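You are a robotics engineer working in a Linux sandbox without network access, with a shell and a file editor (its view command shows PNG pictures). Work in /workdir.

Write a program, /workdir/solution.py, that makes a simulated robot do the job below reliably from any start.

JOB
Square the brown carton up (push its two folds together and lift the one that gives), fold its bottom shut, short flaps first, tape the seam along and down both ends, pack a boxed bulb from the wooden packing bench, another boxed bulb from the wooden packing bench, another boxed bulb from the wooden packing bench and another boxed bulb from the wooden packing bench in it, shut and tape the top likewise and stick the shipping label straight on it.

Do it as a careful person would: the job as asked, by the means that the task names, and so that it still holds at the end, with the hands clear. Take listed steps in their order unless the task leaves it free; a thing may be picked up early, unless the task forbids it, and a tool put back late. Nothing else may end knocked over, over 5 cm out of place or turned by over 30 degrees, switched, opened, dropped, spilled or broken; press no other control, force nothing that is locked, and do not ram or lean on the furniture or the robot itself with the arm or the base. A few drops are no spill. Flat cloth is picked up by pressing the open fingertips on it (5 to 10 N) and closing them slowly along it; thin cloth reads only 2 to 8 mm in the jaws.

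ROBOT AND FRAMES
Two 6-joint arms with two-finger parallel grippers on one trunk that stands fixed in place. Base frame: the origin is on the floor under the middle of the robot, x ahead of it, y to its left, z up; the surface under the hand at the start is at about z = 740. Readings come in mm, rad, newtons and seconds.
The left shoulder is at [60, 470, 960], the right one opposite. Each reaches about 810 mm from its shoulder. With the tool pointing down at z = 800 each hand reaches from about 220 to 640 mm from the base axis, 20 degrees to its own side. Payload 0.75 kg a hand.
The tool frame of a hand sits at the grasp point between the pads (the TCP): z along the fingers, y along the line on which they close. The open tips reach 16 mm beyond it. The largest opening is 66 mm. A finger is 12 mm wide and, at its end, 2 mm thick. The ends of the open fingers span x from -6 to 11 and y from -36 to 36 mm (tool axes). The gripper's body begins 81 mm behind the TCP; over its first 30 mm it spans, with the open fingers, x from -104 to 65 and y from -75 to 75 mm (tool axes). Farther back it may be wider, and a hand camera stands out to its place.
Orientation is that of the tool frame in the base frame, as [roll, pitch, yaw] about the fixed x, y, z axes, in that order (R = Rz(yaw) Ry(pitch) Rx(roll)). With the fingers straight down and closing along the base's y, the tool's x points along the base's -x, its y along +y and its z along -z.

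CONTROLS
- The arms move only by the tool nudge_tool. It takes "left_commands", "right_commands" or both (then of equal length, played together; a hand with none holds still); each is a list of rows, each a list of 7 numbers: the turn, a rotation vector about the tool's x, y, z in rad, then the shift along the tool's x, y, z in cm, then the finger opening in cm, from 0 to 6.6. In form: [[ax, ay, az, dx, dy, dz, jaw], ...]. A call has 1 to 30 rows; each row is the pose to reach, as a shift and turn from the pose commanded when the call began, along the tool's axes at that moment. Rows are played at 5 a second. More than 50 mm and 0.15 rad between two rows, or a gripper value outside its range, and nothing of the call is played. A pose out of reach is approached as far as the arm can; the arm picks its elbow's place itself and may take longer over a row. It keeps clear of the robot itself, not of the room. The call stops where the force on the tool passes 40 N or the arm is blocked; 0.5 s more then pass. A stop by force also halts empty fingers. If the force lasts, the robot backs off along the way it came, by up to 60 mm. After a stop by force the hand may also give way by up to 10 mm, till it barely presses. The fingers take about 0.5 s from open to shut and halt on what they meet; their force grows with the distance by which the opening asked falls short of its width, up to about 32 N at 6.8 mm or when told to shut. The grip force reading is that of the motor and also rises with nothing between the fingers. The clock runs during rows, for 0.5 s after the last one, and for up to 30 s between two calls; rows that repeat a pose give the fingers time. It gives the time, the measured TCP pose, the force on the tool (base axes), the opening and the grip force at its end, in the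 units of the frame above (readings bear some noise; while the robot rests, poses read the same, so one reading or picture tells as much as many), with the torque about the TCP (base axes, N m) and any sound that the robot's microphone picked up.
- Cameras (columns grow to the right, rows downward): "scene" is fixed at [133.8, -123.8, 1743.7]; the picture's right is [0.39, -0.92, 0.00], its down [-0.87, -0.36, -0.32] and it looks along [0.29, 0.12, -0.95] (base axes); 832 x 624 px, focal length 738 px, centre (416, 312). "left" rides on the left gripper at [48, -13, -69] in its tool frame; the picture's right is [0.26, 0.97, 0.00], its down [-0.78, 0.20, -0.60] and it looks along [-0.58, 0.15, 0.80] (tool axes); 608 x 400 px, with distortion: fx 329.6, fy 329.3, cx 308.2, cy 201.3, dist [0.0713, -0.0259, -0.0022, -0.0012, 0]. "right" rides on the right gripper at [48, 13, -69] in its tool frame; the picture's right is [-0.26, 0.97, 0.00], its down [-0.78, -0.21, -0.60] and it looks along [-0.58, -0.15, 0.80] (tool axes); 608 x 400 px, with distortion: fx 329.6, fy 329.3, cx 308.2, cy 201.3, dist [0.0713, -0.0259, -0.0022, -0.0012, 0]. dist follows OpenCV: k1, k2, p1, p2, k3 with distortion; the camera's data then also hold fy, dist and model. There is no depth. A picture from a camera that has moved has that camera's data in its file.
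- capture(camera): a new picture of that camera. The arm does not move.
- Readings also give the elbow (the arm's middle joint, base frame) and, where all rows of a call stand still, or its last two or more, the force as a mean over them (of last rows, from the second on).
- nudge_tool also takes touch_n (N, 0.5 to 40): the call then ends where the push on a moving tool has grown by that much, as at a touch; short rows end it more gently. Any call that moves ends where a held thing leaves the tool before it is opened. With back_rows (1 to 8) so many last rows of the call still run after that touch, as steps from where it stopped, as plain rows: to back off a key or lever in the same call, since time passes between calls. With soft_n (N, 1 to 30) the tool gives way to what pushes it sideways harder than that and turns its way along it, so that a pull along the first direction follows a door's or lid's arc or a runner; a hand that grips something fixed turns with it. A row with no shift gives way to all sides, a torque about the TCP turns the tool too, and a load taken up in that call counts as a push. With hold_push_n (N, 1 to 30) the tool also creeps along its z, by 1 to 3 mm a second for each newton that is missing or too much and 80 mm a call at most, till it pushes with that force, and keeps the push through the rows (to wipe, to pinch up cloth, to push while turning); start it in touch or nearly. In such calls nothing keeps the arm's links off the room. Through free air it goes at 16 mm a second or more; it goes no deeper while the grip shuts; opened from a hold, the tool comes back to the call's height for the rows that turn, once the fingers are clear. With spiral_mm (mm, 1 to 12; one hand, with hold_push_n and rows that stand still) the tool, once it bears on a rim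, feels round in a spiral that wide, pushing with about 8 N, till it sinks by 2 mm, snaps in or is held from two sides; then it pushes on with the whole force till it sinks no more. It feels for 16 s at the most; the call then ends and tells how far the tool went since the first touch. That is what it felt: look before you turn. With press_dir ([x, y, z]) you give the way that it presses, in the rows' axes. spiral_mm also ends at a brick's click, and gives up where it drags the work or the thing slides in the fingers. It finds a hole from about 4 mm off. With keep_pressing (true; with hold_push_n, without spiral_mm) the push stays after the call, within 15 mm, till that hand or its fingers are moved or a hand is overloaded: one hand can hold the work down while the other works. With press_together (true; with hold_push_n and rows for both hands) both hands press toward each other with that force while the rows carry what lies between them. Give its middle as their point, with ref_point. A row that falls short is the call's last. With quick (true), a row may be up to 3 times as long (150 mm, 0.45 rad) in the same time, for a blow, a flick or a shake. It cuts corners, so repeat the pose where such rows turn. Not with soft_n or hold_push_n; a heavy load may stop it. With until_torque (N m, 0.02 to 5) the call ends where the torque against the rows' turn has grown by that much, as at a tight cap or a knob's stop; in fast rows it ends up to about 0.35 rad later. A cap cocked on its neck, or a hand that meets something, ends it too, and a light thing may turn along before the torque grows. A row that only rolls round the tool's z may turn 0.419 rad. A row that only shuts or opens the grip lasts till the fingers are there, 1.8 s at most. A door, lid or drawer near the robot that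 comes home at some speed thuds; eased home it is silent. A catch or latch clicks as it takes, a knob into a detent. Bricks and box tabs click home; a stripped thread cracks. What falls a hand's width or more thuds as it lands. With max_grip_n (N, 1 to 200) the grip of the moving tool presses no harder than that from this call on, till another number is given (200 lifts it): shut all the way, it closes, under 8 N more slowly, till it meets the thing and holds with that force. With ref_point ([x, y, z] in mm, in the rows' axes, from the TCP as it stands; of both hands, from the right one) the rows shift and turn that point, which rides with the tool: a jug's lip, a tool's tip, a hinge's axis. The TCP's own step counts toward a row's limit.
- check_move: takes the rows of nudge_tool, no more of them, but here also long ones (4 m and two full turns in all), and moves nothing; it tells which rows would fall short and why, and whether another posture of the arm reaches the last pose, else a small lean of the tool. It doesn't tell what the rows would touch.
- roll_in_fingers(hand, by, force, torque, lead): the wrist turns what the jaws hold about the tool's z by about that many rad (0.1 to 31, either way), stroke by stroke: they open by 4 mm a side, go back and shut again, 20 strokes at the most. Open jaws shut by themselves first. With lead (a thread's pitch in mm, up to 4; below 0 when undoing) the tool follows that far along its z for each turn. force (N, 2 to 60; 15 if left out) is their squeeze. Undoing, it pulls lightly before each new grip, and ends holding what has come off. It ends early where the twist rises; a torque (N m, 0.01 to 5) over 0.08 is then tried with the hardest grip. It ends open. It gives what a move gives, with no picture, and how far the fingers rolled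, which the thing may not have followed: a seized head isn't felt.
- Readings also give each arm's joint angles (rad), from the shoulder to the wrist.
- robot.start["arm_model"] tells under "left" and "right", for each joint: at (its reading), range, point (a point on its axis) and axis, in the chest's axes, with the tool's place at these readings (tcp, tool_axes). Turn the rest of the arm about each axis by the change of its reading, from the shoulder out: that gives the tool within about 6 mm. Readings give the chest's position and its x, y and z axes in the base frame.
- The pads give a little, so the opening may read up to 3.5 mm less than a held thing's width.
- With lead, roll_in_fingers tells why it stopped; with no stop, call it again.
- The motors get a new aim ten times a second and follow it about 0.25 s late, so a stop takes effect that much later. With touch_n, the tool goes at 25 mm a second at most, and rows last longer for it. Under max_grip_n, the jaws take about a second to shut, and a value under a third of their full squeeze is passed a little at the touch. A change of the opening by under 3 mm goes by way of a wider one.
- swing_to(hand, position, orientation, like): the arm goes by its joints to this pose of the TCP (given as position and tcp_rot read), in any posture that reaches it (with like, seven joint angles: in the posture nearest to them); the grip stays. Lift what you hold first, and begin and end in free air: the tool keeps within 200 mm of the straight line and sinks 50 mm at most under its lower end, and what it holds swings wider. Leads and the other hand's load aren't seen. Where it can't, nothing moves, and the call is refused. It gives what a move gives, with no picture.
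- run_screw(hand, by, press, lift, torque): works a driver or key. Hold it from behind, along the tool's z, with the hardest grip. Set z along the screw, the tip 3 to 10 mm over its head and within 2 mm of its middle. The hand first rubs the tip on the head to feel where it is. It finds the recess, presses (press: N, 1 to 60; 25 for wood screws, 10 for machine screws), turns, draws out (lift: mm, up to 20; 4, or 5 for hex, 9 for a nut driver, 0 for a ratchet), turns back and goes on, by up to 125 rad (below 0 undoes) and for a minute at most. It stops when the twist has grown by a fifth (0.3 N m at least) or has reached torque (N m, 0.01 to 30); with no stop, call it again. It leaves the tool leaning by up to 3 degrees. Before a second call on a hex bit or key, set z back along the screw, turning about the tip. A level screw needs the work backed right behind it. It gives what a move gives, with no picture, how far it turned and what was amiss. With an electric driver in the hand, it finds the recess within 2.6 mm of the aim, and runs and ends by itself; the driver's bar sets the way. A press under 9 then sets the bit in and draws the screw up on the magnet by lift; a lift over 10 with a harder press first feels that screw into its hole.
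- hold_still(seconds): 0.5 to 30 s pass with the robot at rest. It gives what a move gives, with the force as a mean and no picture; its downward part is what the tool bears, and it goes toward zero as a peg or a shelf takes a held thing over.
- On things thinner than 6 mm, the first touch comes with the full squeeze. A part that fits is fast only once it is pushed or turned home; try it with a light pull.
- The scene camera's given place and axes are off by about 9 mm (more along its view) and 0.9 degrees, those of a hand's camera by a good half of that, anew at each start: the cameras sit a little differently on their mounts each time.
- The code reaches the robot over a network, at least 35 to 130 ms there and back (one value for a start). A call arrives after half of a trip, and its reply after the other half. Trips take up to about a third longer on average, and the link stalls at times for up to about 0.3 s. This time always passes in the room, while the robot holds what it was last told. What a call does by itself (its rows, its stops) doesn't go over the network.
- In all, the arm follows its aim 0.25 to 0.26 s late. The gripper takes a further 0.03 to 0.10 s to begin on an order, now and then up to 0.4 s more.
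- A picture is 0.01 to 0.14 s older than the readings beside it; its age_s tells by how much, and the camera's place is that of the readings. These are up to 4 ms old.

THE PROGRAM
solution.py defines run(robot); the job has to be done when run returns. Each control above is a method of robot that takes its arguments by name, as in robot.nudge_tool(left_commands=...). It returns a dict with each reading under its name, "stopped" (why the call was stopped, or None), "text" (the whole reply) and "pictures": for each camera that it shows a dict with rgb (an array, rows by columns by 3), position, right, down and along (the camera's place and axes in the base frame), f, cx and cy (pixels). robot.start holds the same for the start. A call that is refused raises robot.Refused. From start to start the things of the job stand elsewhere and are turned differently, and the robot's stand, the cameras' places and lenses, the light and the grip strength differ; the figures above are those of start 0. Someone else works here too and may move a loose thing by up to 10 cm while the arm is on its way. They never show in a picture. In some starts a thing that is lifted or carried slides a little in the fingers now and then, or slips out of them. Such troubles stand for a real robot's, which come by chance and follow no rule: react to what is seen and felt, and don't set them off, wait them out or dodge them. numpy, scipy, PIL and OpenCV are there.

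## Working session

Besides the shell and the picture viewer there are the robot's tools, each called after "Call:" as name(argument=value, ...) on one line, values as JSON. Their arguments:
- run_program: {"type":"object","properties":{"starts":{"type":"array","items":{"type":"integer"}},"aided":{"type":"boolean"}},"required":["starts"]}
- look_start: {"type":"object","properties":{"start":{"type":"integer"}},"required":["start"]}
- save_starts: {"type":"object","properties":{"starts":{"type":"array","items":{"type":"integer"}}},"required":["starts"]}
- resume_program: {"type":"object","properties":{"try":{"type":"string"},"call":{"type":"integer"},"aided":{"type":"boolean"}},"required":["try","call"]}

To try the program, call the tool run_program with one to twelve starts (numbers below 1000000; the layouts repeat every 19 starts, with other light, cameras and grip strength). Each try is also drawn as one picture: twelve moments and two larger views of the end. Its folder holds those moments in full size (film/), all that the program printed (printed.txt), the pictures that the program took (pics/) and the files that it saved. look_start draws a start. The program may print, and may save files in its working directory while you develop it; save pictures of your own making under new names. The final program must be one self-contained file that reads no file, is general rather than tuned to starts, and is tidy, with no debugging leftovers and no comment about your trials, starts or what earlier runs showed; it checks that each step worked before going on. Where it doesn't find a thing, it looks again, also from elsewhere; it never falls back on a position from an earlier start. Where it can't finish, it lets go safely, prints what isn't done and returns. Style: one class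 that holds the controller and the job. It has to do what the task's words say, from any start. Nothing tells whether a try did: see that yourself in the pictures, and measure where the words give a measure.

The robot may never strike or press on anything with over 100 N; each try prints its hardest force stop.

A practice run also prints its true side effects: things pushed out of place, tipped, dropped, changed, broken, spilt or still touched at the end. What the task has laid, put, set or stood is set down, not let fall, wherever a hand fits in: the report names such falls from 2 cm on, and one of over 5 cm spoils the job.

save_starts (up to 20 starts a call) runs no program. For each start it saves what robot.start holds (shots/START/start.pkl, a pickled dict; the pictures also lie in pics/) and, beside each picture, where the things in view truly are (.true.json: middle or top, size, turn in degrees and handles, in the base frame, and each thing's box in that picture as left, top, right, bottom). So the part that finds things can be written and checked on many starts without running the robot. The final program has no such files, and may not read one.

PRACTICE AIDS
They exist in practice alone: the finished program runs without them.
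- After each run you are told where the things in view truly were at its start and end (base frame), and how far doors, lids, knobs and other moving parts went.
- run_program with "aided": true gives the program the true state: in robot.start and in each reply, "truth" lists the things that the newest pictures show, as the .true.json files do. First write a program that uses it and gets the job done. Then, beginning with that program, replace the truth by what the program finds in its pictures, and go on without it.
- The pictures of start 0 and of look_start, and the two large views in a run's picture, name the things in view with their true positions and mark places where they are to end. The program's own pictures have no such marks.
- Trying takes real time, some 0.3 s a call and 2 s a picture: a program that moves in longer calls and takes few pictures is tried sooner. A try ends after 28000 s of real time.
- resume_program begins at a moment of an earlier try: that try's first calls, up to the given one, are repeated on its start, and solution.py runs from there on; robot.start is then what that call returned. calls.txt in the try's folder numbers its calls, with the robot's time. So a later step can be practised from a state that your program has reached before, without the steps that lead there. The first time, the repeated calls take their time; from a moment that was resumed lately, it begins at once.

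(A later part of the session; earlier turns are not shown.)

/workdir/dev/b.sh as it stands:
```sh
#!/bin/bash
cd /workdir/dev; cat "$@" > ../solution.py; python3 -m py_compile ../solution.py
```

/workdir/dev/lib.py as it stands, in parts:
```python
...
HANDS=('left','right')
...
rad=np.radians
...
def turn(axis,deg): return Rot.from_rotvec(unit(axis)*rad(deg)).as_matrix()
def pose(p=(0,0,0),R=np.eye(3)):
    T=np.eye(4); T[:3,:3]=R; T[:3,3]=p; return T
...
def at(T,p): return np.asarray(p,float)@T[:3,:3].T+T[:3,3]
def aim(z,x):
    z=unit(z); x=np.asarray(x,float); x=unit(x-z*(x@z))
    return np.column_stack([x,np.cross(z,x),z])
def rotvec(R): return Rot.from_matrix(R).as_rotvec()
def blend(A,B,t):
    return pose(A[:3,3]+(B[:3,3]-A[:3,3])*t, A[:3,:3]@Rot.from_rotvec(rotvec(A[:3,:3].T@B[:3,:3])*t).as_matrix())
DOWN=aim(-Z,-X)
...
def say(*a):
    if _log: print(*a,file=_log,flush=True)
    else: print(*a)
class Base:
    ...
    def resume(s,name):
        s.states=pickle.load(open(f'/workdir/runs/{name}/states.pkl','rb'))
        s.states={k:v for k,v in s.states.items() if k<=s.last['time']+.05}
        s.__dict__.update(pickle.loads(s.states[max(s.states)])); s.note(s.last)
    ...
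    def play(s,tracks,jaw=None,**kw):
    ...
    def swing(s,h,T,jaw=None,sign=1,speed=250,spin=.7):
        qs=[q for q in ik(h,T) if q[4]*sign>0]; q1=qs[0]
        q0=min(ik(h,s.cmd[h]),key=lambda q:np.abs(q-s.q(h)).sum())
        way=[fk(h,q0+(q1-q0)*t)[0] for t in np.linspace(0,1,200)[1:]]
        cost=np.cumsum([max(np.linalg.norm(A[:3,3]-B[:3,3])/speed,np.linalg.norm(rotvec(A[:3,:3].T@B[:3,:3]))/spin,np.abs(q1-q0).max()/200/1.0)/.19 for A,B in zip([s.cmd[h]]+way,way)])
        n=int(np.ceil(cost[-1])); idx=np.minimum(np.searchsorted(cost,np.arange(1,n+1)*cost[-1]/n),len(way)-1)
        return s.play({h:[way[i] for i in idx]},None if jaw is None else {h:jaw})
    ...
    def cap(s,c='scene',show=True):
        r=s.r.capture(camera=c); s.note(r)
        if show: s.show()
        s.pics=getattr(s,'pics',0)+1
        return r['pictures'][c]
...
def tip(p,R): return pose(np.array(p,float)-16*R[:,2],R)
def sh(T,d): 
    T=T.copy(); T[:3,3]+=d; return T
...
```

View /tmp/m.png

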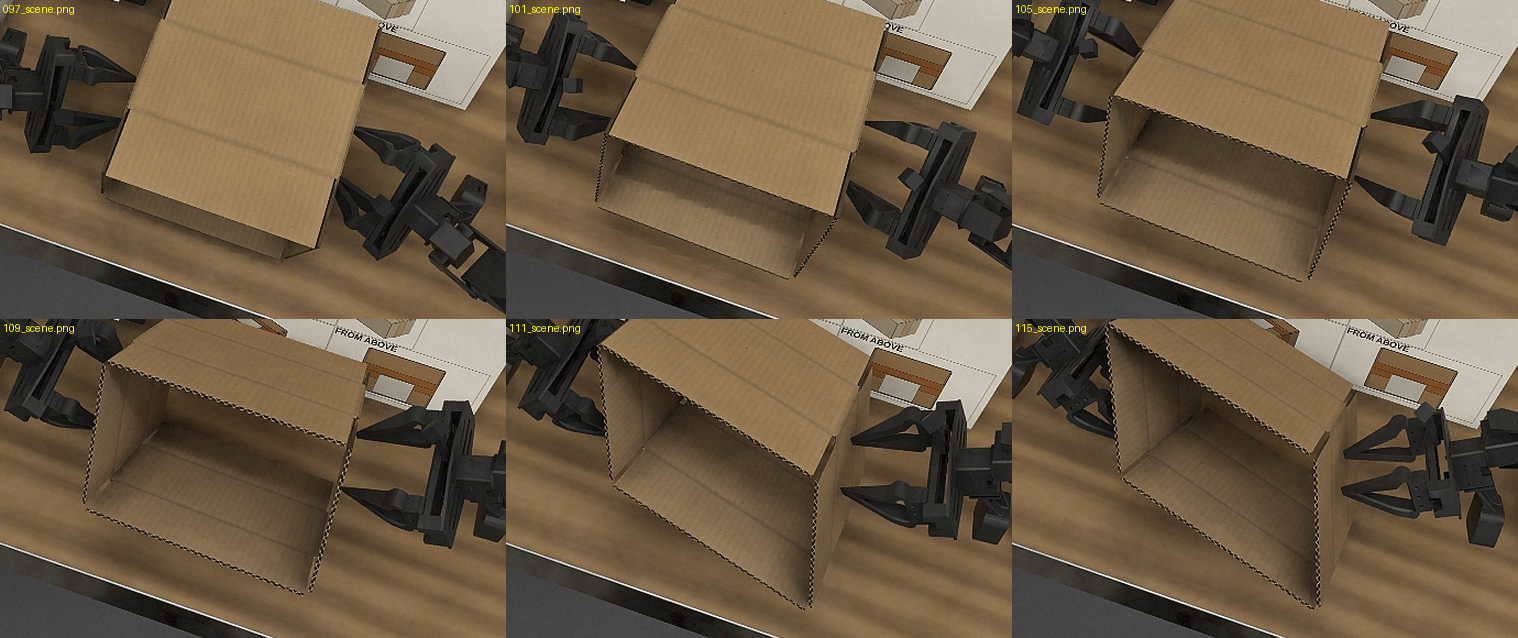

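```bash
cd /workdir; cat >> dev/lib.py <<'EOF'
SG={'left':1,'right':-1}
def side(sg,psi,roll):
    z=np.array([0,-sg*np.sin(rad(psi)),-np.cos(rad(psi))]); return turn(Y,roll)@aim(z,np.array([0,-sg,1.]))
def two(s,frames,speed=120,spin=.5,jaw=None,**kw):
    rows={h:[] for h in HANDS}; prev=s.cmd
    for f in frames:
        n=int(np.ceil(max(max(np.linalg.norm(f[h][:3,3]-prev[h][:3,3])/(speed*.2),np.linalg.norm(rotvec(f[h][:3,:3].T@prev[h][:3,:3]))/(spin*.2),1e-6) for h in HANDS)))
        for h in HANDS: rows[h]+=[blend(prev[h],f[h],k/n) for k in range(1,n+1)]
        prev=f
    return s.play(rows,None if jaw is None else dict.fromkeys(HANDS,jaw),**kw)
def hold2(s,jaw,n=3,**kw): return s.play({h:[s.cmd[h]]*n for h in HANDS},dict.fromkeys(HANDS,jaw),**kw)
def box(s):
    l,r=(np.array(s.truth[n+' wall']['centre']) for n in HANDS); d=l-r
    return (l+r)/2,np.degrees(np.arctan2(d[1],d[0]))-90
EOF
cat > dev/e6.py <<'EOF'
def run(robot):
    s=Base(robot); s.resume('020_start10'); s.cap()
    c0,yaw0=box(s); say(c0,yaw0)
    def hands(c,yaw,roll,back=0,t0=50,t1=25):
        B=pose(c,turn(Z,yaw)@turn(Y,roll))
        R=turn(Z,yaw)@turn(Y,-t0+(t0+t1)*roll/90)@DOWN
        return {h:pose(at(B,[-118,sg*120,5])-back*R[:,2],R) for h,sg in SG.items()}
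    for h in HANDS: s.swing(h,sh(hands(c0,yaw0,0,50)[h],[0,SG[h]*60,90]),jaw=50)
    two(s,[hands(c0,yaw0,0,50)]); two(s,[hands(c0,yaw0,0,0)],speed=60)
    hold2(s,0,max_grip_n=12); s.cap()
    c1=np.array([375,-10,876.])
    way=[]
    for r in range(0,91,10):
        t=r/90; c=c0+(c1-c0)*t; c[2]=740+136*np.sin(rad(r))+83*np.cos(rad(r))+(22 if r else 0)
        way.append(hands(c,yaw0*(1-t),r))
    for i in (1,4,7): two(s,way[i:i+3]); s.cap()
    hold2(s,0,max_grip_n=4)
    two(s,[hands(c1+[0,0,-6],0,90)],speed=30)
    hold2(s,40,max_grip_n=200)
    two(s,[hands(c1,0,90,45)],speed=60); s.cap()
    say('== short flaps')
    c,yaw=box(s); say(c,yaw); B=pose(c+[0,0,52],turn(Z,yaw))
    def fl(h,a,r=None):
        sg=SG[h]; tilt=np.interp(a,[0,70,120],[25,25,10]); r=np.interp(a,[60,110],[66,52])
        P=[15,sg*(120-r*np.sin(rad(a))+4*np.cos(rad(a))),r*np.cos(rad(a))+3*np.sin(rad(a))]
        return B@tip(P,turn(Y,-15)@turn(X,-sg*tilt)@DOWN)
    two(s,[{h:sh(fl(h,-25),[0,0,50]) for h in HANDS},{h:fl(h,-25) for h in HANDS}],jaw=0)
    s.cap()
    for rng in (range(-10,41,10),range(50,91,10),(80,60,40,20)):
        two(s,[{h:fl(h,a) for h in HANDS} for a in rng],speed=50)
    for rng in (range(30,121,10),(130,140),(130,110,90,70,50,30)):
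        two(s,[{h:fl(h,a) for h in HANDS} for a in rng],speed=50)
    two(s,[{h:sh(s.cmd[h],[-50,SG[h]*150,50]) for h in HANDS}])
    s.cap()
EOF
dev/b.sh lib.py e6.py
```

```text
(no output)
```

Call:
resume_program(try="020_start10", call=66, aided=true)

```text
start 10: the program ran to its end; ended at 178 s after 28 calls; force stops 0; side effects: none; picture: runs/023_start10/film.png
truly, at the start (base frame, mm): brown carton middle [390.0, -40.0, 742.0], turned -90.0 degrees; boxed bulb middle [467.0, 173.0, 764.0], turned 148.0 degrees; brown carton inside top [340.0, -40.0, 823.0], turned -90.0 degrees; boxed bulb middle [309.0, 265.0, 764.0], turned -4.0 degrees; boxed bulb middle [435.0, 264.0, 764.0], turned 5.0 degrees; boxed bulb middle [303.0, 170.0, 764.0], turned 3.0 degrees; shipping label middle [575.0, 215.0, 815.0], turned -90.0 degrees; brown carton left bottom flap middle [298.0, 0.0, 748.0], turned to 0.0 degrees (shut 90.0, open 0.0); brown carton front bottom flap middle [294.0, -40.0, 742.0], turned to 0.0 degrees (shut 90.0, open 0.0); label feeder middle [601.0, 215.0, 777.0], turned -90.0 degrees; brown carton left wall middle [390.0, 0.0, 748.0], turned to 2.0 degrees (shut 90.0, open 0.0); brown carton back bottom flap middle [294.0, -200.0, 751.0], turned to 0.0 degrees (shut 90.0, open 0.0); brown carton back wall middle [390.0, -200.0, 751.0], turned to 178.0 degrees (shut 90.0, open 0.0); brown carton left top flap middle [482.0, 0.0, 748.0], turned to 0.0 degrees (shut 90.0, open 0.0); brown carton front top flap middle [486.0, -40.0, 742.0], turned to 0.0 degrees (shut 90.0, open 0.0); brown carton back top flap middle [486.0, -200.0, 751.0], turned to 0.0 degrees (shut 90.0, open 0.0)
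truly, at the end (base frame, mm): brown carton middle [394.0, -25.0, 876.0], turned -90.0 degrees; boxed bulb middle [275.0, 376.0, 764.0], turned 88.0 degrees; brown carton inside top [476.0, -26.0, 926.0], turned -90.0 degrees; boxed bulb middle [420.0, 376.0, 764.0], turned 89.0 degrees; boxed bulb middle [491.0, 377.0, 764.0], turned -94.0 degrees; boxed bulb middle [348.0, 374.0, 764.0], turned 89.0 degrees; shipping label middle [575.0, 215.0, 815.0], turned -90.0 degrees; brown carton right bottom flap middle [475.0, -115.0, 953.0], turned to 51.8 degrees (shut 90.0, open 0.0); brown carton left bottom flap middle [476.0, 64.0, 953.0], turned to 52.9 degrees (shut 90.0, open 0.0); brown carton right wall middle [475.0, -147.0, 876.0], turned to 90.1 degrees (shut 90.0, open 0.0); brown carton left wall middle [477.0, 96.0, 876.0], turned to 90.1 degrees (shut 90.0, open 0.0); brown carton front bottom flap middle [395.0, -25.0, 973.0], turned to 1.4 degrees (shut 90.0, open 0.0); brown carton back bottom flap middle [558.0, -26.0, 973.0], turned to -1.3 degrees (shut 90.0, open 0.0); brown carton left top flap middle [477.0, 96.0, 784.0], turned to 1.0 degrees (shut 90.0, open 0.0); brown carton right top flap middle [475.0, -148.0, 784.0], turned to -0.6 degrees (shut 90.0, open 0.0); red tape gun middle [424.0, -448.0, 769.0], turned 5.0 degrees
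truly, parts that move: brown carton left bottom flap turns from 90 (shut) to 0 (open) degrees: 0 at the start, -8.8 to 97.3 on the way, 52.9 at the end; brown carton front bottom flap turns from 90 (shut) to 0 (open) degrees: 0 at the start, -2 to 3 on the way, 1.4 at the end; brown carton left wall turns from 90 (shut) to 0 (open) degrees: 2 at the start, 2 to 94.1 on the way, 90.1 at the end; brown carton back bottom flap turns from 90 (shut) to 0 (open) degrees: 0 at the start, -1.4 to 0 on the way, -1.3 at the end; brown carton back wall turns from 90 (shut) to 0 (open) degrees: 178 at the start, 85.9 to 178 on the way, 89.9 at the end; brown carton left top flap turns from 90 (shut) to 0 (open) degrees: 0 at the start, 0 to 1.1 on the way, 1 at the end; brown carton front top flap turns from 90 (shut) to 0 (open) degrees: 0 at the start, -1.1 to 13.1 on the way, -1.1 at the end; brown carton back top flap turns from 90 (shut) to 0 (open) degrees: 0 at the start, -1.3 to 0 on the way, -1.3 at the end
```

```bash
cd /workdir; cut -c1-130 runs/023_start10/log.txt; tail -1 runs/023_start10/calls.txt
```

```text
   T: carton[406, 0, 742] y-91 t0 fbf=1 gun[424, -448, 769] y5 t0 label[575, 215, 815] y-90 t0 lbf=0 ltf=1 lw=86 rbf=0 rtf=0
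[405.5  -6.  823.5] -1.173929544392621
t134.1 l p[249 178 943] e[-3 0 -7] F[0 -3 -2] j49.6
   T: bbf=0
t136.2 r p[247 -182 949] e[0 1 -1] F[0 3 -1] j49.6
   T: btf=-1
t137.8 l p[250 124 858] e[-1 7 -3] F[-0 2 1] j49.6
t137.8 r p[249 -127 865] e[2 -5 4] F[-1 -1 1] j49.6
t139.5 l p[288 123 826] e[-2 6 -3] F[-0 2 1] j49.6
t139.5 r p[284 -126 832] e[-1 -3 3] F[-1 -1 1] j49.6
t143.3 l p[289 122 826] e[-1 6 -3] F[-1 2 2] j3.1
t143.3 r p[286 -123 832] e[0 0 3] F[-1 -1 0] j3.1
   T: carton[407, -7, 742] y-91 t1 lw=87 rbf=1
t145.5 l p[291 117 951] e[-7 3 -14] F[1 -1 -2] j3.1
t145.5 r p[291 -127 957] e[-3 -1 -9] F[0 0 -2] j3.1
   T: carton[361, -9, 823] y-92 t26 lbf=-1 rbf=-1
   T: carton[360, -9, 823] y-92 t26
t147.5 l p[324 112 1021] e[-8 1 -5] F[-2 3 -0] j3.1
t147.5 r p[326 -131 1026] e[-3 -3 0] F[-1 -3 -3] j3.1
   T: carton[333, -11, 875] y-92 t51 lbf=2 rbf=-3
t149.5 l p[376 110 1014] e[-4 0 -2] F[-4 3 0] j3.1
t149.5 r p[380 -133 1017] e[-0 -3 1] F[-4 -2 -3] j3.1
   T: carton[323, -14, 878] y-91 t76 lbf=4 lw=88 rbf=-4
t150.9 l p[376 110 1014] e[-4 0 -2] F[-3 3 1] j3.4
t150.9 r p[380 -132 1017] e[0 -2 1] F[2 1 2] j3.1
   T: carton[323, -15, 878] y-91 t76
t152.6 l p[377 109 986] e[-3 -1 -2] F[4 -6 8] j4.8
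t152.6 r p[380 -133 990] e[0 -3 2] F[4 2 7] j4.4
   T: carton[317, -19, 870] y-92 t80 ftf=13 lbf=-2 lw=94 rbf=3
t154.8 l p[377 109 985] e[-3 -1 -3] F[1 -1 -0] j40.1
t154.8 r p[380 -134 991] e[0 -4 3] F[-3 -2 -1] j39.8
   T: carton[362, -22, 876] y-89 t90 fbf=0 ftf=0 lbf=-1 lw=88 rbf=1
t156.5 l p[391 110 1022] e[0 0 0] F[-5 3 -2] j40.1
t156.5 r p[399 -132 1036] e[-0 -2 1] F[-5 -4 -2] j39.8
   >> left hand out of reach, approached as far as the arm can: row 5 (row 5: joint 5 at its end (1 is at the shoulder); short by 
== short flaps
[443.5 -22.5 876. ] 1.1787591699112312
t159.0 l p[434 130 1033] e[0 0 0] F[-2 2 -1] j3.1
t159.0 r p[440 -169 1040] e[0 0 0] F[-4 -2 -2] j0.0
   T: carton[396, -8, 895] y-89 t96 ftf=-1 lbf=-9 lw=84 rbf=0
   STOP stopped in row 9 (right hand): the held thing left the tool; the commanded pose 
   T: lw=83
t162.6 l p[440 54 1010] e[-13 -12 15] F[-9 4 13] j11.2
t162.6 r p[463 -121 995] e[7 -12 0] F[-3 -6 1] j0.0
   T: carton[405, -25, 885] y-91 t94 fbf=-2 lbf=43 lw=89 rbf=38
t164.5 l p[443 35 975] e[0 0 0] F[0 0 2] j0.0
t164.5 r p[458 -93 973] e[0 0 0] F[-0 0 2] j0.0
   T: bbf=-1 carton[395, -28, 876] y-91 t90 fbf=-1 lbf=71 lw=91 rbf=67 rtf=-1
   STOP stopped in row 7 (left hand): the held thing left the tool; the commanded pose i
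t167.6 l p[450 82 1003] e[-2 -4 -2] F[4 -3 0] j0.0
t167.6 r p[460 -130 1002] e[4 0 -4] F[3 2 -1] j0.0
   T: carton[394, -26, 876] y-90 t90 lbf=36 lw=90 rbf=34
t171.6 l p[450 46 943] e[-3 -8 23] F[-2 1 8] j0.0
t171.6 r p[457 -94 943] e[1 4 23] F[-3 -2 12] j0.0
   T: carton[396, -26, 876] y-90 t90 fbf=3 lbf=97 rbf=95
t172.7 l p[448 46 943] e[-4 -18 38] F[2 -8 22] j0.0
t172.7 r p[456 -93 942] e[0 15 37] F[2 7 24] j0.0
   T: carton[394, -26, 876] y-90 t90 rbf=96
t176.1 l p[452 70 998] e[-1 -5 -2] F[3 -3 0] j0.0
t176.1 r p[459 -119 998] e[2 1 -2] F[4 4 -0] j0.0
   T: carton[394, -25, 876] y-90 t90 fbf=1 lbf=53 rbf=52
t178.2 l p[403 221 1052] e[0 -4 1] F[3 -1 0] j0.0
t178.2 r p[410 -271 1051] e[3 -1 1] F[3 1 -0] j0.0
94 178.3 s capture
```

```bash
cd /workdir; cat > dev/e6.py <<'EOF'
def run(robot):
    s=Base(robot); s.resume('020_start10'); s.cap()
    c0,yaw0=box(s); say(c0,yaw0)
    def hands(c,yaw,roll,back=0,t0=54):
        B=pose(c,turn(Z,yaw)@turn(Y,roll))
        R=turn(Z,yaw)@turn(Y,-t0+min(roll,66))@DOWN
        return {h:pose(at(B,[-120,sg*120,5])-back*R[:,2],R) for h,sg in SG.items()}
    for h in HANDS: s.swing(h,sh(hands(c0,yaw0,0,50)[h],[0,SG[h]*60,90]),jaw=50)
    two(s,[hands(c0,yaw0,0,45)]); two(s,[hands(c0,yaw0,0,0)],speed=60)
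    hold2(s,0,max_grip_n=12)
    c1=np.array([385,-10,876.]); E=c1+[-80,0,-136]
    def onedge(r,up=0): return hands(E+turn(Y,r)@[-136,0,80]+[0,0,up],0,r)
    way=[]
    ce=E+turn(Y,66)@[-136,0,80]
    for r in range(0,67,11):
        t=r/66; c=c0+(ce-c0)*t; c[2]=740+136*np.sin(rad(r))+83*np.cos(rad(r))+(22 if r else 0)
        way.append(hands(c,yaw0*(1-t),r))
    two(s,way); hold2(s,0,max_grip_n=3)
    two(s,[onedge(66,-3)],speed=40)
    two(s,[onedge(r,-3) for r in (72,78,84,90)],speed=60)
    hold2(s,40,max_grip_n=200)
    two(s,[{h:sh(s.cmd[h],[-5,0,45]) for h in HANDS}],speed=60); s.cap()
    say('== short flaps')
    c,yaw=box(s); say(c,yaw); B=pose(c+[0,0,52],turn(Z,yaw))
    def fl(h,a,r=None):
        sg=SG[h]; tilt=np.interp(a,[0,70,120],[25,25,10]); r=np.interp(a,[60,110],[66,52])
        P=[15,sg*(120-r*np.sin(rad(a))+4*np.cos(rad(a))),r*np.cos(rad(a))+3*np.sin(rad(a))]
        return B@tip(P,turn(Y,-15)@turn(X,-sg*tilt)@DOWN)
    two(s,[{h:sh(fl(h,-25),[0,0,50]) for h in HANDS}]); two(s,[{h:fl(h,-25) for h in HANDS}],jaw=0)
    for rng in (range(-10,41,10),range(50,111,10)):
        two(s,[{h:fl(h,a) for h in HANDS} for a in rng],speed=50)
    robot.hold_still(seconds=25)
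    two(s,[{h:fl(h,a) for h in HANDS} for a in (90,70,50,30)],speed=50)
    two(s,[{h:sh(s.cmd[h],[-30,SG[h]*100,60]) for h in HANDS}])
    s.cap()
    say('== long flaps')
    c,yaw=box(s); say(c,yaw); B=pose(c+[0,0,56],turn(Z,yaw))
    def lf(h,a):
        sg=SG[h]; r=np.interp(a,[40,90],[66,58])
        P=[-sg*(80-r*np.sin(rad(a))+5*np.cos(rad(a))),sg*14,r*np.cos(rad(a))+3*np.sin(rad(a))]
        return B@tip(P,side(sg,45,-15))
    two(s,[{h:sh(lf(h,-25),[0,0,60]) for h in HANDS},{h:lf(h,-25) for h in HANDS}])
    for rng in ((-10,0,10),(20,30),(40,50),(60,70,80),(90,100)):
        two(s,[{h:lf(h,a) for h in HANDS} for a in rng],speed=40); s.cap()
EOF
dev/b.sh lib.py e6.py
```

```text
(no output)
```

Call:
resume_program(try="020_start10", call=66, aided=true)

```text
start 10: the program ran to its end; ended at 198 s after 32 calls; force stops 1, the hardest at 41 N; side effects: bulb carton left bottom is still touched; bulb carton is still touched; picture: runs/024_start10/film.png
truly, at the start (base frame, mm): brown carton middle [390.0, -40.0, 742.0], turned -90.0 degrees; boxed bulb middle [467.0, 173.0, 764.0], turned 148.0 degrees; brown carton inside top [340.0, -40.0, 823.0], turned -90.0 degrees; boxed bulb middle [309.0, 265.0, 764.0], turned -4.0 degrees; boxed bulb middle [435.0, 264.0, 764.0], turned 5.0 degrees; boxed bulb middle [303.0, 170.0, 764.0], turned 3.0 degrees; shipping label middle [575.0, 215.0, 815.0], turned -90.0 degrees; brown carton left bottom flap middle [298.0, 0.0, 748.0], turned to 0.0 degrees (shut 90.0, open 0.0); brown carton front bottom flap middle [294.0, -40.0, 742.0], turned to 0.0 degrees (shut 90.0, open 0.0); label feeder middle [601.0, 215.0, 777.0], turned -90.0 degrees; brown carton left wall middle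 [390.0, 0.0, 748.0], turned to 2.0 degrees (shut 90.0, open 0.0); brown carton back bottom flap middle [294.0, -200.0, 751.0], turned to 0.0 degrees (shut 90.0, open 0.0); brown carton back wall middle [390.0, -200.0, 751.0], turned to 178.0 degrees (shut 90.0, open 0.0); brown carton left top flap middle [482.0, 0.0, 748.0], turned to 0.0 degrees (shut 90.0, open 0.0); brown carton front top flap middle [486.0, -40.0, 742.0], turned to 0.0 degrees (shut 90.0, open 0.0); brown carton back top flap middle [486.0, -200.0, 751.0], turned to 0.0 degrees (shut 90.0, open 0.0)
truly, at the end (base frame, mm): brown carton middle [326.0, 19.0, 1098.0], turned 26.0 degrees; boxed bulb middle [275.0, 376.0, 764.0], turned 88.0 degrees; brown carton inside top [294.0, 108.0, 1111.0], turned 26.0 degrees; boxed bulb middle [420.0, 376.0, 764.0], turned 89.0 degrees; boxed bulb middle [491.0, 377.0, 764.0], turned -94.0 degrees; boxed bulb middle [348.0, 374.0, 764.0], turned 89.0 degrees; shipping label middle [575.0, 215.0, 815.0], turned -90.0 degrees; brown carton front bottom flap middle [360.0, 73.0, 1170.0], turned to -1.2 degrees (shut 90.0, open 0.0); brown carton left bottom flap middle [319.0, 68.0, 1186.0], turned to -12.0 degrees (shut 90.0, open 0.0); brown carton right wall middle [469.0, 91.0, 977.0], turned to 2.0 degrees (shut 90.0, open 0.0); brown carton back bottom flap middle [462.0, 144.0, 1067.0], turned to -15.5 degrees (shut 90.0, open 0.0); brown carton left wall middle [293.0, 10.0, 1120.0], turned to 2.0 degrees (shut 90.0, open 0.0); brown carton right bottom flap middle [496.0, 148.0, 1044.0], turned to 8.9 degrees (shut 90.0, open 0.0); brown carton front top flap middle [293.0, -36.0, 1025.0], turned to 1.2 degrees (shut 90.0, open 0.0); brown carton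 right top flap middle [437.0, 38.0, 908.0], turned to -0.1 degrees (shut 90.0, open 0.0); brown carton left top flap middle [261.0, -42.0, 1050.0], turned to -1.3 degrees (shut 90.0, open 0.0)
truly, parts that move: brown carton left bottom flap turns from 90 (shut) to 0 (open) degrees: 0 at the start, -24.9 to 25.7 on the way, -12 at the end; brown carton front bottom flap turns from 90 (shut) to 0 (open) degrees: 0 at the start, -8.5 to 1.3 on the way, -1.2 at the end; brown carton left wall turns from 90 (shut) to 0 (open) degrees: 2 at the start, 2 to 90.4 on the way, 2 at the end; brown carton back bottom flap turns from 90 (shut) to 0 (open) degrees: 0 at the start, -27.5 to 0 on the way, -15.5 at the end; brown carton back wall turns from 90 (shut) to 0 (open) degrees: 178 at the start, 89.6 to 178 on the way, 150.4 at the end; brown carton left top flap turns from 90 (shut) to 0 (open) degrees: 0 at the start, -6.2 to 1.1 on the way, -1.3 at the end; brown carton front top flap turns from 90 (shut) to 0 (open) degrees: 0 at the start, 0 to 1.4 on the way, 1.2 at the end; brown carton back top flap turns from 90 (shut) to 0 (open) degrees: 0 at the start, -1.3 to 6.2 on the way, 1.2 at the end
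```

```bash
cd /workdir; tail -n +12 runs/024_start10/log.txt | cut -c1-130; tail -22 runs/024_start10/calls.txt | tr '\n' ';'
```

```text
t143.0 l p[268 120 840] e[0 -1 0] F[-2 4 4] j2.7
t143.0 r p[275 -124 840] e[-8 -0 11] F[-1 -2 1] j3.1
   T: carton[407, -7, 742] y-91 t1 lbf=1 rbf=1
t143.9 l p[268 120 840] e[0 0 0] F[-2 4 5] j2.7
t143.9 r p[275 -124 840] e[-4 6 -192] F[-2 -2 2] j3.1
   T: lw=87
   >> left hand out of reach, approached as far as the arm can: row 1 (row 1: the arm would meet the robot's body; short by 12.0 m
t145.1 l p[268 120 840] e[0 0 0] F[-3 4 5] j3.4
t145.1 r p[275 -123 840] e[-4 7 -192] F[-1 -3 2] j3.7
t148.5 l p[273 115 921] e[0 0 0] F[-1 -0 2] j0.0
t148.5 r p[284 -121 834] e[0 0 0] F[-0 -1 -0] j3.7
   T: carton[416, -5, 749] y-92 t3 lbf=-1 lw=90 rbf=-1
   STOP stopped in row 14 (left hand): the held thing left the tool; the commanded pose 
t153.9 l p[375 102 998] e[-15 -8 5] F[-12 4 5] j0.0
t153.9 r p[388 -131 998] e[-2 -1 5] F[-8 -8 2] j3.7
   T: bbf=-3 carton[412, -15, 840] y-91 t43 lbf=0 lw=85 rbf=0
t155.4 l p[375 101 996] e[-15 -9 3] F[-9 3 3] j39.8
t155.4 r p[387 -130 998] e[-3 0 4] F[-3 -2 2] j39.8
   T: bbf=-2 carton[413, -8, 843] y-91 t43 lbf=-9 lw=82
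t156.8 l p[384 112 1037] e[-1 2 -1] F[-4 4 -2] j40.1
t156.8 r p[384 -131 1038] e[-1 -1 0] F[-4 -4 -2] j39.8
   T: bbf=-1 carton[389, 25, 838] y-96 t47 lbf=-1 lw=80 rbf=-2
   T: btf=1
== short flaps
[446.   5. 893.] -6.132222497679294
t159.1 l p[476 161 1056] e[1 -0 -12] F[4 -3 0] j40.1
t159.1 r p[441 -152 1060] e[1 2 -7] F[3 3 0] j39.8
   T: carton[388, 43, 861] y-92 t63 lbf=-2 lw=81 rbf=-1
t160.4 l p[484 165 1045] e[10 4 28] F[3 2 20] j4.1
t160.4 r p[440 -154 1019] e[0 -0 1] F[1 1 1] j0.0
   T: carton[379, 47, 860] y-93 t66 lbf=-25 ltf=-1 lw=77 rtf=1
t163.5 l p[489 115 1040] e[23 25 28] F[2 6 19] j10.5
t163.5 r p[456 -99 1013] e[8 -16 2] F[-5 -10 2] j0.0
   T: bbf=-7 btf=5 carton[395, 43, 867] y-88 t72 lbf=3 ltf=-6 lw=66 rbf=21 rtf=0
t166.5 l p[493 86 1023] e[28 9 78] F[2 3 38] j16.7
t166.5 r p[468 -79 986] e[19 -10 41] F[-3 -8 22] j0.0
   T: bbf=-28 btf=6 carton[396, 42, 866] y-89 t75 fbf=-8 lbf=26 lw=68 rbf=54
t181.3 l p[487 113 1079] e[20 12 61] F[5 -3 -1] j5.8
t181.3 r p[463 -104 1047] e[16 -11 29] F[3 2 1] j0.0
   T: bbf=-15 btf=2 carton[373, 9, 910] y-82 t79 fbf=-2 ftf=1 lbf=-13 ltf=-1 lw=70 rbf=37
t183.2 l p[449 219 1130] e[11 18 52] F[3 -2 0] j2.7
t183.2 r p[426 -208 1104] e[9 -15 26] F[4 2 0] j0.0
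   T: carton[302, 94, 995] y-94 t82 lbf=-12 lw=77 rbf=32
   T: carton[302, 95, 995] y-94 t83
== long flaps
[ 379.5   73.  1008.5] -4.564352826537387
t186.6 l p[304 158 1205] e[37 50 71] F[2 -1 1] j2.7
t186.6 r p[476 -44 1209] e[0 0 0] F[-2 -1 -1] j0.0
   T: bbf=-16 btf=1 carton[308, -42, 1223] y-12 t141 fbf=-1 lbf=-8 lw=56 rbf=29
   >> right hand out of reach, approached as far as the arm can: row 13 (row 13: the arm is stretched; short by 6.0 mm and 0.035 r
t190.1 l p[310 153 1218] e[5 49 77] F[-2 2 -4] j2.7
t190.1 r p[472 30 1147] e[0 0 0] F[0 -1 1] j0.0
   T: bbf=-17 carton[316, -11, 1196] y7 t137 lbf=-7 lw=30 rbf=20
   >> right hand out of reach, approached as far as the arm can: row 14 (row 14: the arm is stretched; short by 9.0 mm and 0.035 r
t192.2 l p[330 145 1221] e[3 42 87] F[-3 1 -3] j3.1
t192.2 r p[432 46 1114] e[6 2 -20] F[5 5 3] j0.0
   T: carton[317, 3, 1172] y19 t126 lw=12 rbf=16
   T: carton[318, 3, 1171] y19 t126 lw=11 rbf=15
t193.8 l p[348 138 1212] e[3 37 92] F[-4 2 -3] j3.4
t193.8 r p[417 44 1101] e[8 -1 -18] F[6 6 2] j0.0
   T: bbf=-16 carton[319, 7, 1150] y22 t120 lbf=-8 lw=6 rbf=12
t195.8 l p[369 131 1194] e[13 31 105] F[-3 0 -1] j4.8
t195.8 r p[407 43 1072] e[10 -3 -17] F[6 4 1] j0.0
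   T: carton[321, 14, 1118] y26 t109 lbf=-11 lw=2 rbf=9
t197.4 l p[378 132 1176] e[22 32 107] F[-3 -0 -1] j5.4
t197.4 r p[405 43 1051] e[9 -3 -17] F[6 4 1] j0.0
   T: carton[326, 19, 1098] y26 t107 lbf=-12
77 155.4 s nudge_tool;78 156.8 s nudge_tool;79 157.0 s capture;80 159.1 s nudge_tool;81 160.4 s nudge_tool;82 163.5 s nudge_tool;83 166.5 s nudge_tool;84 178.5 s hold_still;85 181.3 s nudge_tool;86 183.2 s nudge_tool;87 183.3 s capture;88 186.6 s nudge_tool;89 190.1 s nudge_tool;90 190.2 s capture;91 192.2 s nudge_tool;92 192.4 s capture;93 193.8 s nudge_tool;94 194.0 s capture;95 195.8 s nudge_tool;96 196.0 s capture;97 197.4 s nudge_tool;98 197.5 s capture;
```

```bash
cd /workdir; ls; ls dev runs; cat dev/b.sh; cat dev/lib.py
```

```text
__pycache__
dev
pics
runs
shots
solution.py
start0
dev:
b.sh
e1.py
e2.py
e3.py
e4.py
e5.py
e6.py
e7.py
fitkp.py
kin.py
layouts.py
lib.py
mont.py
vis.py

runs:
002_start16
003_start0
004_start10
005_start0
006_start10
007_start10
008_start10
009_start10
010_start10
011_start10
012_start10
013_start10
014_start10
015_start10
016_start10
017_start10
018_start10
019_start10
020_start10
021_start10
022_start10
023_start10
024_start10
#!/bin/bash
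cd /workdir/dev; cat "$@" > ../solution.py; python3 -m py_compile ../solution.py
import numpy as np, cv2, time, pickle, os
from scipy.spatial.transform import Rotation as Rot
np.set_printoptions(precision=2,suppress=True,linewidth=200)
HANDS=('left','right')
X,Y,Z=np.eye(3)
rad=np.radians
def unit(v):
    v=np.asarray(v,float); return v/np.linalg.norm(v)
def turn(axis,deg): return Rot.from_rotvec(unit(axis)*rad(deg)).as_matrix()
def pose(p=(0,0,0),R=np.eye(3)):
    T=np.eye(4); T[:3,:3]=R; T[:3,3]=p; return T
def inv(T): return pose(-T[:3,:3].T@T[:3,3],T[:3,:3].T)
def at(T,p): return np.asarray(p,float)@T[:3,:3].T+T[:3,3]
def aim(z,x):
    z=unit(z); x=np.asarray(x,float); x=unit(x-z*(x@z))
    return np.column_stack([x,np.cross(z,x),z])
def rotvec(R): return Rot.from_matrix(R).as_rotvec()
def blend(A,B,t):
    return pose(A[:3,3]+(B[:3,3]-A[:3,3])*t, A[:3,:3]@Rot.from_rotvec(rotvec(A[:3,:3].T@B[:3,:3])*t).as_matrix())
DOWN=aim(-Z,-X)
LO=np.array([-3.054,-1.815,.035,-3.054,-1.832,-3.054]); HI=np.array([3.054,1.221,3.106,3.054,2.199,3.054])
def ik(h,T):
    s=-1 if h=='left' else 1
    w=T[:3,3]-199.7*T[:3,2]-np.array([60,-470*s,960.])
    a=np.arctan2(w[1],w[0]); r=np.hypot(w[0],w[1]); d=np.linalg.norm(w)
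    L1=np.hypot(59.55,300); b=np.arctan2(59.55,300)
    c=(d*d-L1*L1-300**2)/(2*L1*300)
    if abs(c)>1: return []
    e=np.arccos(c)
    q1=np.arctan2(r,w[2])-np.arctan2(300*np.sin(e),L1+300*np.cos(e))-b; q2=e+b
    M=(turn(Z,np.degrees(a))@turn(Y,np.degrees(q1+q2))).T@T[:3,:3]
    out=[]
    for f in (1,-1):
        q4=f*np.arccos(np.clip(M[2,2],-1,1)); q3=np.arctan2(f*M[1,2],f*M[0,2]); q5=np.arctan2(f*M[2,1],-f*M[2,0])
        q=np.array([s*a,q1,q2,s*q3,q4,s*q5])
        if (q>LO).all() and (q<HI).all(): out.append(q)
    return out
_log=open('log.txt','w') if os.getcwd().find('/dev')<0 and os.getcwd()!='/workdir' else None
def say(*a):
    if _log: print(*a,file=_log,flush=True)
    else: print(*a)
class Base:
    def __init__(s,robot):
        s.r=robot; s.last=robot.start; s.truth={}; s.rec=[]
        s.cmd={h:s.now(h) for h in HANDS}
        s.jaw={h:(66. if s.last[h+'_opening']>63 else 0.) for h in HANDS}
        s.note(s.last)
    def keep(s):
        s.states=getattr(s,'states',{})
        s.states[round(s.last['time'],1)]=pickle.dumps({k:v for k,v in s.__dict__.items() if k not in('r','last','rec','states','shown','tr')})
        pickle.dump(s.rec,open('rec.pkl','wb')); pickle.dump(s.states,open('states.pkl','wb'))
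    def resume(s,name):
        s.states=pickle.load(open(f'/workdir/runs/{name}/states.pkl','rb'))
        s.states={k:v for k,v in s.states.items() if k<=s.last['time']+.05}
        s.__dict__.update(pickle.loads(s.states[max(s.states)])); s.note(s.last)
    def note(s,r):
        s.tr=r.get('truth',[])
        for t in s.tr:
            if t['name']!='boxed bulb': s.truth[t['name'].replace('brown carton ','')]=t
    def now(s,h): return pose(s.last[h+'_position'],Rot.from_euler('xyz',s.last[h+'_tcp_rot']).as_matrix())
    def dense(s,h,way,speed,spin):
        out=[]; A=s.cmd[h]
        for B in way:
            n=int(np.ceil(max(np.linalg.norm(B[:3,3]-A[:3,3])/(speed*.2),np.linalg.norm(rotvec(A[:3,:3].T@B[:3,:3]))/(spin*.2),1e-6)))
            out+=[blend(A,B,k/n) for k in range(1,n+1)]; A=B
        return out
    def play(s,tracks,jaw=None,**kw):
        s.jaw.update(jaw or {})
        n=max(len(t) for t in tracks.values())
        tracks={h:list(t)+[t[-1]]*(n-len(t)) for h,t in tracks.items()}
        for i in range(0,n,30):
            args={}
            for h,t in tracks.items():
                I=inv(s.cmd[h]); rows=[]
                for T in t[i:i+30]:
                    D=I@T; rows.append([float(v) for v in (*rotvec(D[:3,:3]),*(D[:3,3]/10),s.jaw[h]/10)])
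                args[h+'_commands']=rows
            s.last=s.r.nudge_tool(**args,**kw); s.note(s.last)
            for h,t in tracks.items(): s.cmd[h]=s.now(h) if s.last['stopped'] or h+' hand out of reach' in s.last['text'] else t[min(i+29,n-1)]
            s.log(tracks); s.rec.append(({h:s.cmd[h].copy() for h in HANDS},{k:v for k,v in s.last.items() if k!='pictures'})); s.keep()
            if s.last['stopped'] or 'hand out of reach' in s.last['text']: return False
        return True
    def log(s,tracks):
        L=s.last
        for h in tracks:
            N=s.now(h); C=s.cmd[h]
            say(f"t{L['time']:.1f} {h[0]} p{N[:3,3].round(0)} e{(N[:3,3]-C[:3,3]).round(0)} F{np.array(L[h+'_ft_force']).round(0)} j{L[h+'_opening']}".replace('. ',' ').replace('.]',']').replace('  ',' ').replace('  ',' ').replace('[ ','['))
        s.show()
        if L['stopped']: say('   STOP',L['stopped'][:80])
        for l in L['text'].split('\n'):
            if l!=L["stopped"] and not l.startswith(('left_','right_','time','chest','left joints allow','right joints allow','stops so far')): say('   >>',l[:200])
    def move(s,h,*way,jaw=None,speed=180,spin=.7,**kw):
        return s.play({h:s.dense(h,way,speed,spin)},None if jaw is None else {h:jaw},**kw)
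    def both(s,l,r,jaw=None,speed=180,spin=.7,**kw):
        return s.play({'left':s.dense('left',l,speed,spin),'right':s.dense('right',r,speed,spin)},jaw,**kw)
    def q(s,h): return joints(s.last,h)
    def swing(s,h,T,jaw=None,sign=1,speed=250,spin=.7):
        qs=[q for q in ik(h,T) if q[4]*sign>0]; q1=qs[0]
        q0=min(ik(h,s.cmd[h]),key=lambda q:np.abs(q-s.q(h)).sum())
        way=[fk(h,q0+(q1-q0)*t)[0] for t in np.linspace(0,1,200)[1:]]
        cost=np.cumsum([max(np.linalg.norm(A[:3,3]-B[:3,3])/speed,np.linalg.norm(rotvec(A[:3,:3].T@B[:3,:3]))/spin,np.abs(q1-q0).max()/200/1.0)/.19 for A,B in zip([s.cmd[h]]+way,way)])
        n=int(np.ceil(cost[-1])); idx=np.minimum(np.searchsorted(cost,np.arange(1,n+1)*cost[-1]/n),len(way)-1)
        return s.play({h:[way[i] for i in idx]},None if jaw is None else {h:jaw})
    def grip(s,h,jaw,**kw): return s.play({h:[s.cmd[h]]*3},{h:jaw},**kw)
    def cap(s,c='scene',show=True):
        r=s.r.capture(camera=c); s.note(r)
        if show: s.show()
        s.pics=getattr(s,'pics',0)+1
        return r['pictures'][c]
    def show(s):
        o=[]
        for t in s.tr:
            n=t['name'].replace('brown carton ','')
            if 'now' in t: o.append(f"{''.join(w[0] for w in n.split())}={t['now']:.0f}")
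            elif n in('brown carton','red tape gun','shipping label'): o.append(f"{n.split()[-1]}{[int(v) for v in t['centre']]} y{t['yaw']:.0f} t{t['tilt']}")
            
        key=lambda x:x.split('=')[0].split('[')[0]; s.shown=getattr(s,'shown',{}); o=[x.replace('=-0','=0') for x in sorted(o)]
        new=[x for x in o if s.shown.get(key(x))!=x and key(x) not in('rw','bw')]; s.shown.update({key(x):x for x in o})
        if new: say('   T:',' '.join(new))

def tip(p,R): return pose(np.array(p,float)-16*R[:,2],R)
def sh(T,d): 
    T=T.copy(); T[:3,3]+=d; return T
def fk(h,q):
    s=-1 if h=='left' else 1
    T=pose([60,-470*s,960.]); P=[]; A=[]
    for qi,ax,off in zip(q,(s*Z,Y,Y,s*Z,Y,s*Z),([0,0,0],[59.55,0,300],[0,0,200],[0,0,100],[0,0,104.7],[0,0,95])):
        P.append(T[:3,3]); A.append(T[:3,:3]@ax)
        T=T@pose(R=Rot.from_rotvec(ax*qi).as_matrix())@pose(off)
    J=np.array([np.r_[np.cross(a,T[:3,3]-p)/1000,a] for p,a in zip(P,A)]).T
    return T,J
KP=np.array([68.,265,200,36,65,12])
def joints(r,h): return np.delete(np.array(r[h+'_joint angles']),2)
def deflect(h,q,F,M=(0,0,0)):
    T,J=fk(h,q); d=J@(J.T@np.r_[F,M]/KP)
    return d[:3]*1000,d[3:]
def lean(T,d):
    return pose(T[:3,3]+d[0],Rot.from_rotvec(d[1]).as_matrix()@T[:3,:3])

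def qof(s,h,T):
    qs=ik(h,T)
    return min(qs,key=lambda q:np.abs(q-s.q(h)).sum()) if qs else s.q(h)
def push(s,h,T,F): return lean(T,deflect(h,qof(s,h,T),np.array(F,float)))
def tipof(T): return T[:3,3]+16*T[:3,2]
def best(h,Ts,margin=.15):
    for T in Ts:
        if any(q[4]>.25 and (q>LO+margin).all() and (q<HI-margin).all() and q[2]>.5 for q in ik(h,T)): return T
SG={'left':1,'right':-1}
def side(sg,psi,roll):
    z=np.array([0,-sg*np.sin(rad(psi)),-np.cos(rad(psi))]); return turn(Y,roll)@aim(z,np.array([0,-sg,1.]))
def two(s,frames,speed=120,spin=.5,jaw=None,**kw):
    rows={h:[] for h in HANDS}; prev=s.cmd
    for f in frames:
        n=int(np.ceil(max(max(np.linalg.norm(f[h][:3,3]-prev[h][:3,3])/(speed*.2),np.linalg.norm(rotvec(f[h][:3,:3].T@prev[h][:3,:3]))/(spin*.2),1e-6) for h in HANDS)))
        for h in HANDS: rows[h]+=[blend(prev[h],f[h],k/n) for k in range(1,n+1)]
        prev=f
    return s.play(rows,None if jaw is None else dict.fromkeys(HANDS,jaw),**kw)
def hold2(s,jaw,n=3,**kw): return s.play({h:[s.cmd[h]]*n for h in HANDS},dict.fromkeys(HANDS,jaw),**kw)
def box(s):
    l,r=(np.array(s.truth[n+' wall']['centre']) for n in HANDS); d=l-r
    return (l+r)/2,np.degrees(np.arctan2(d[1],d[0]))-90
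```

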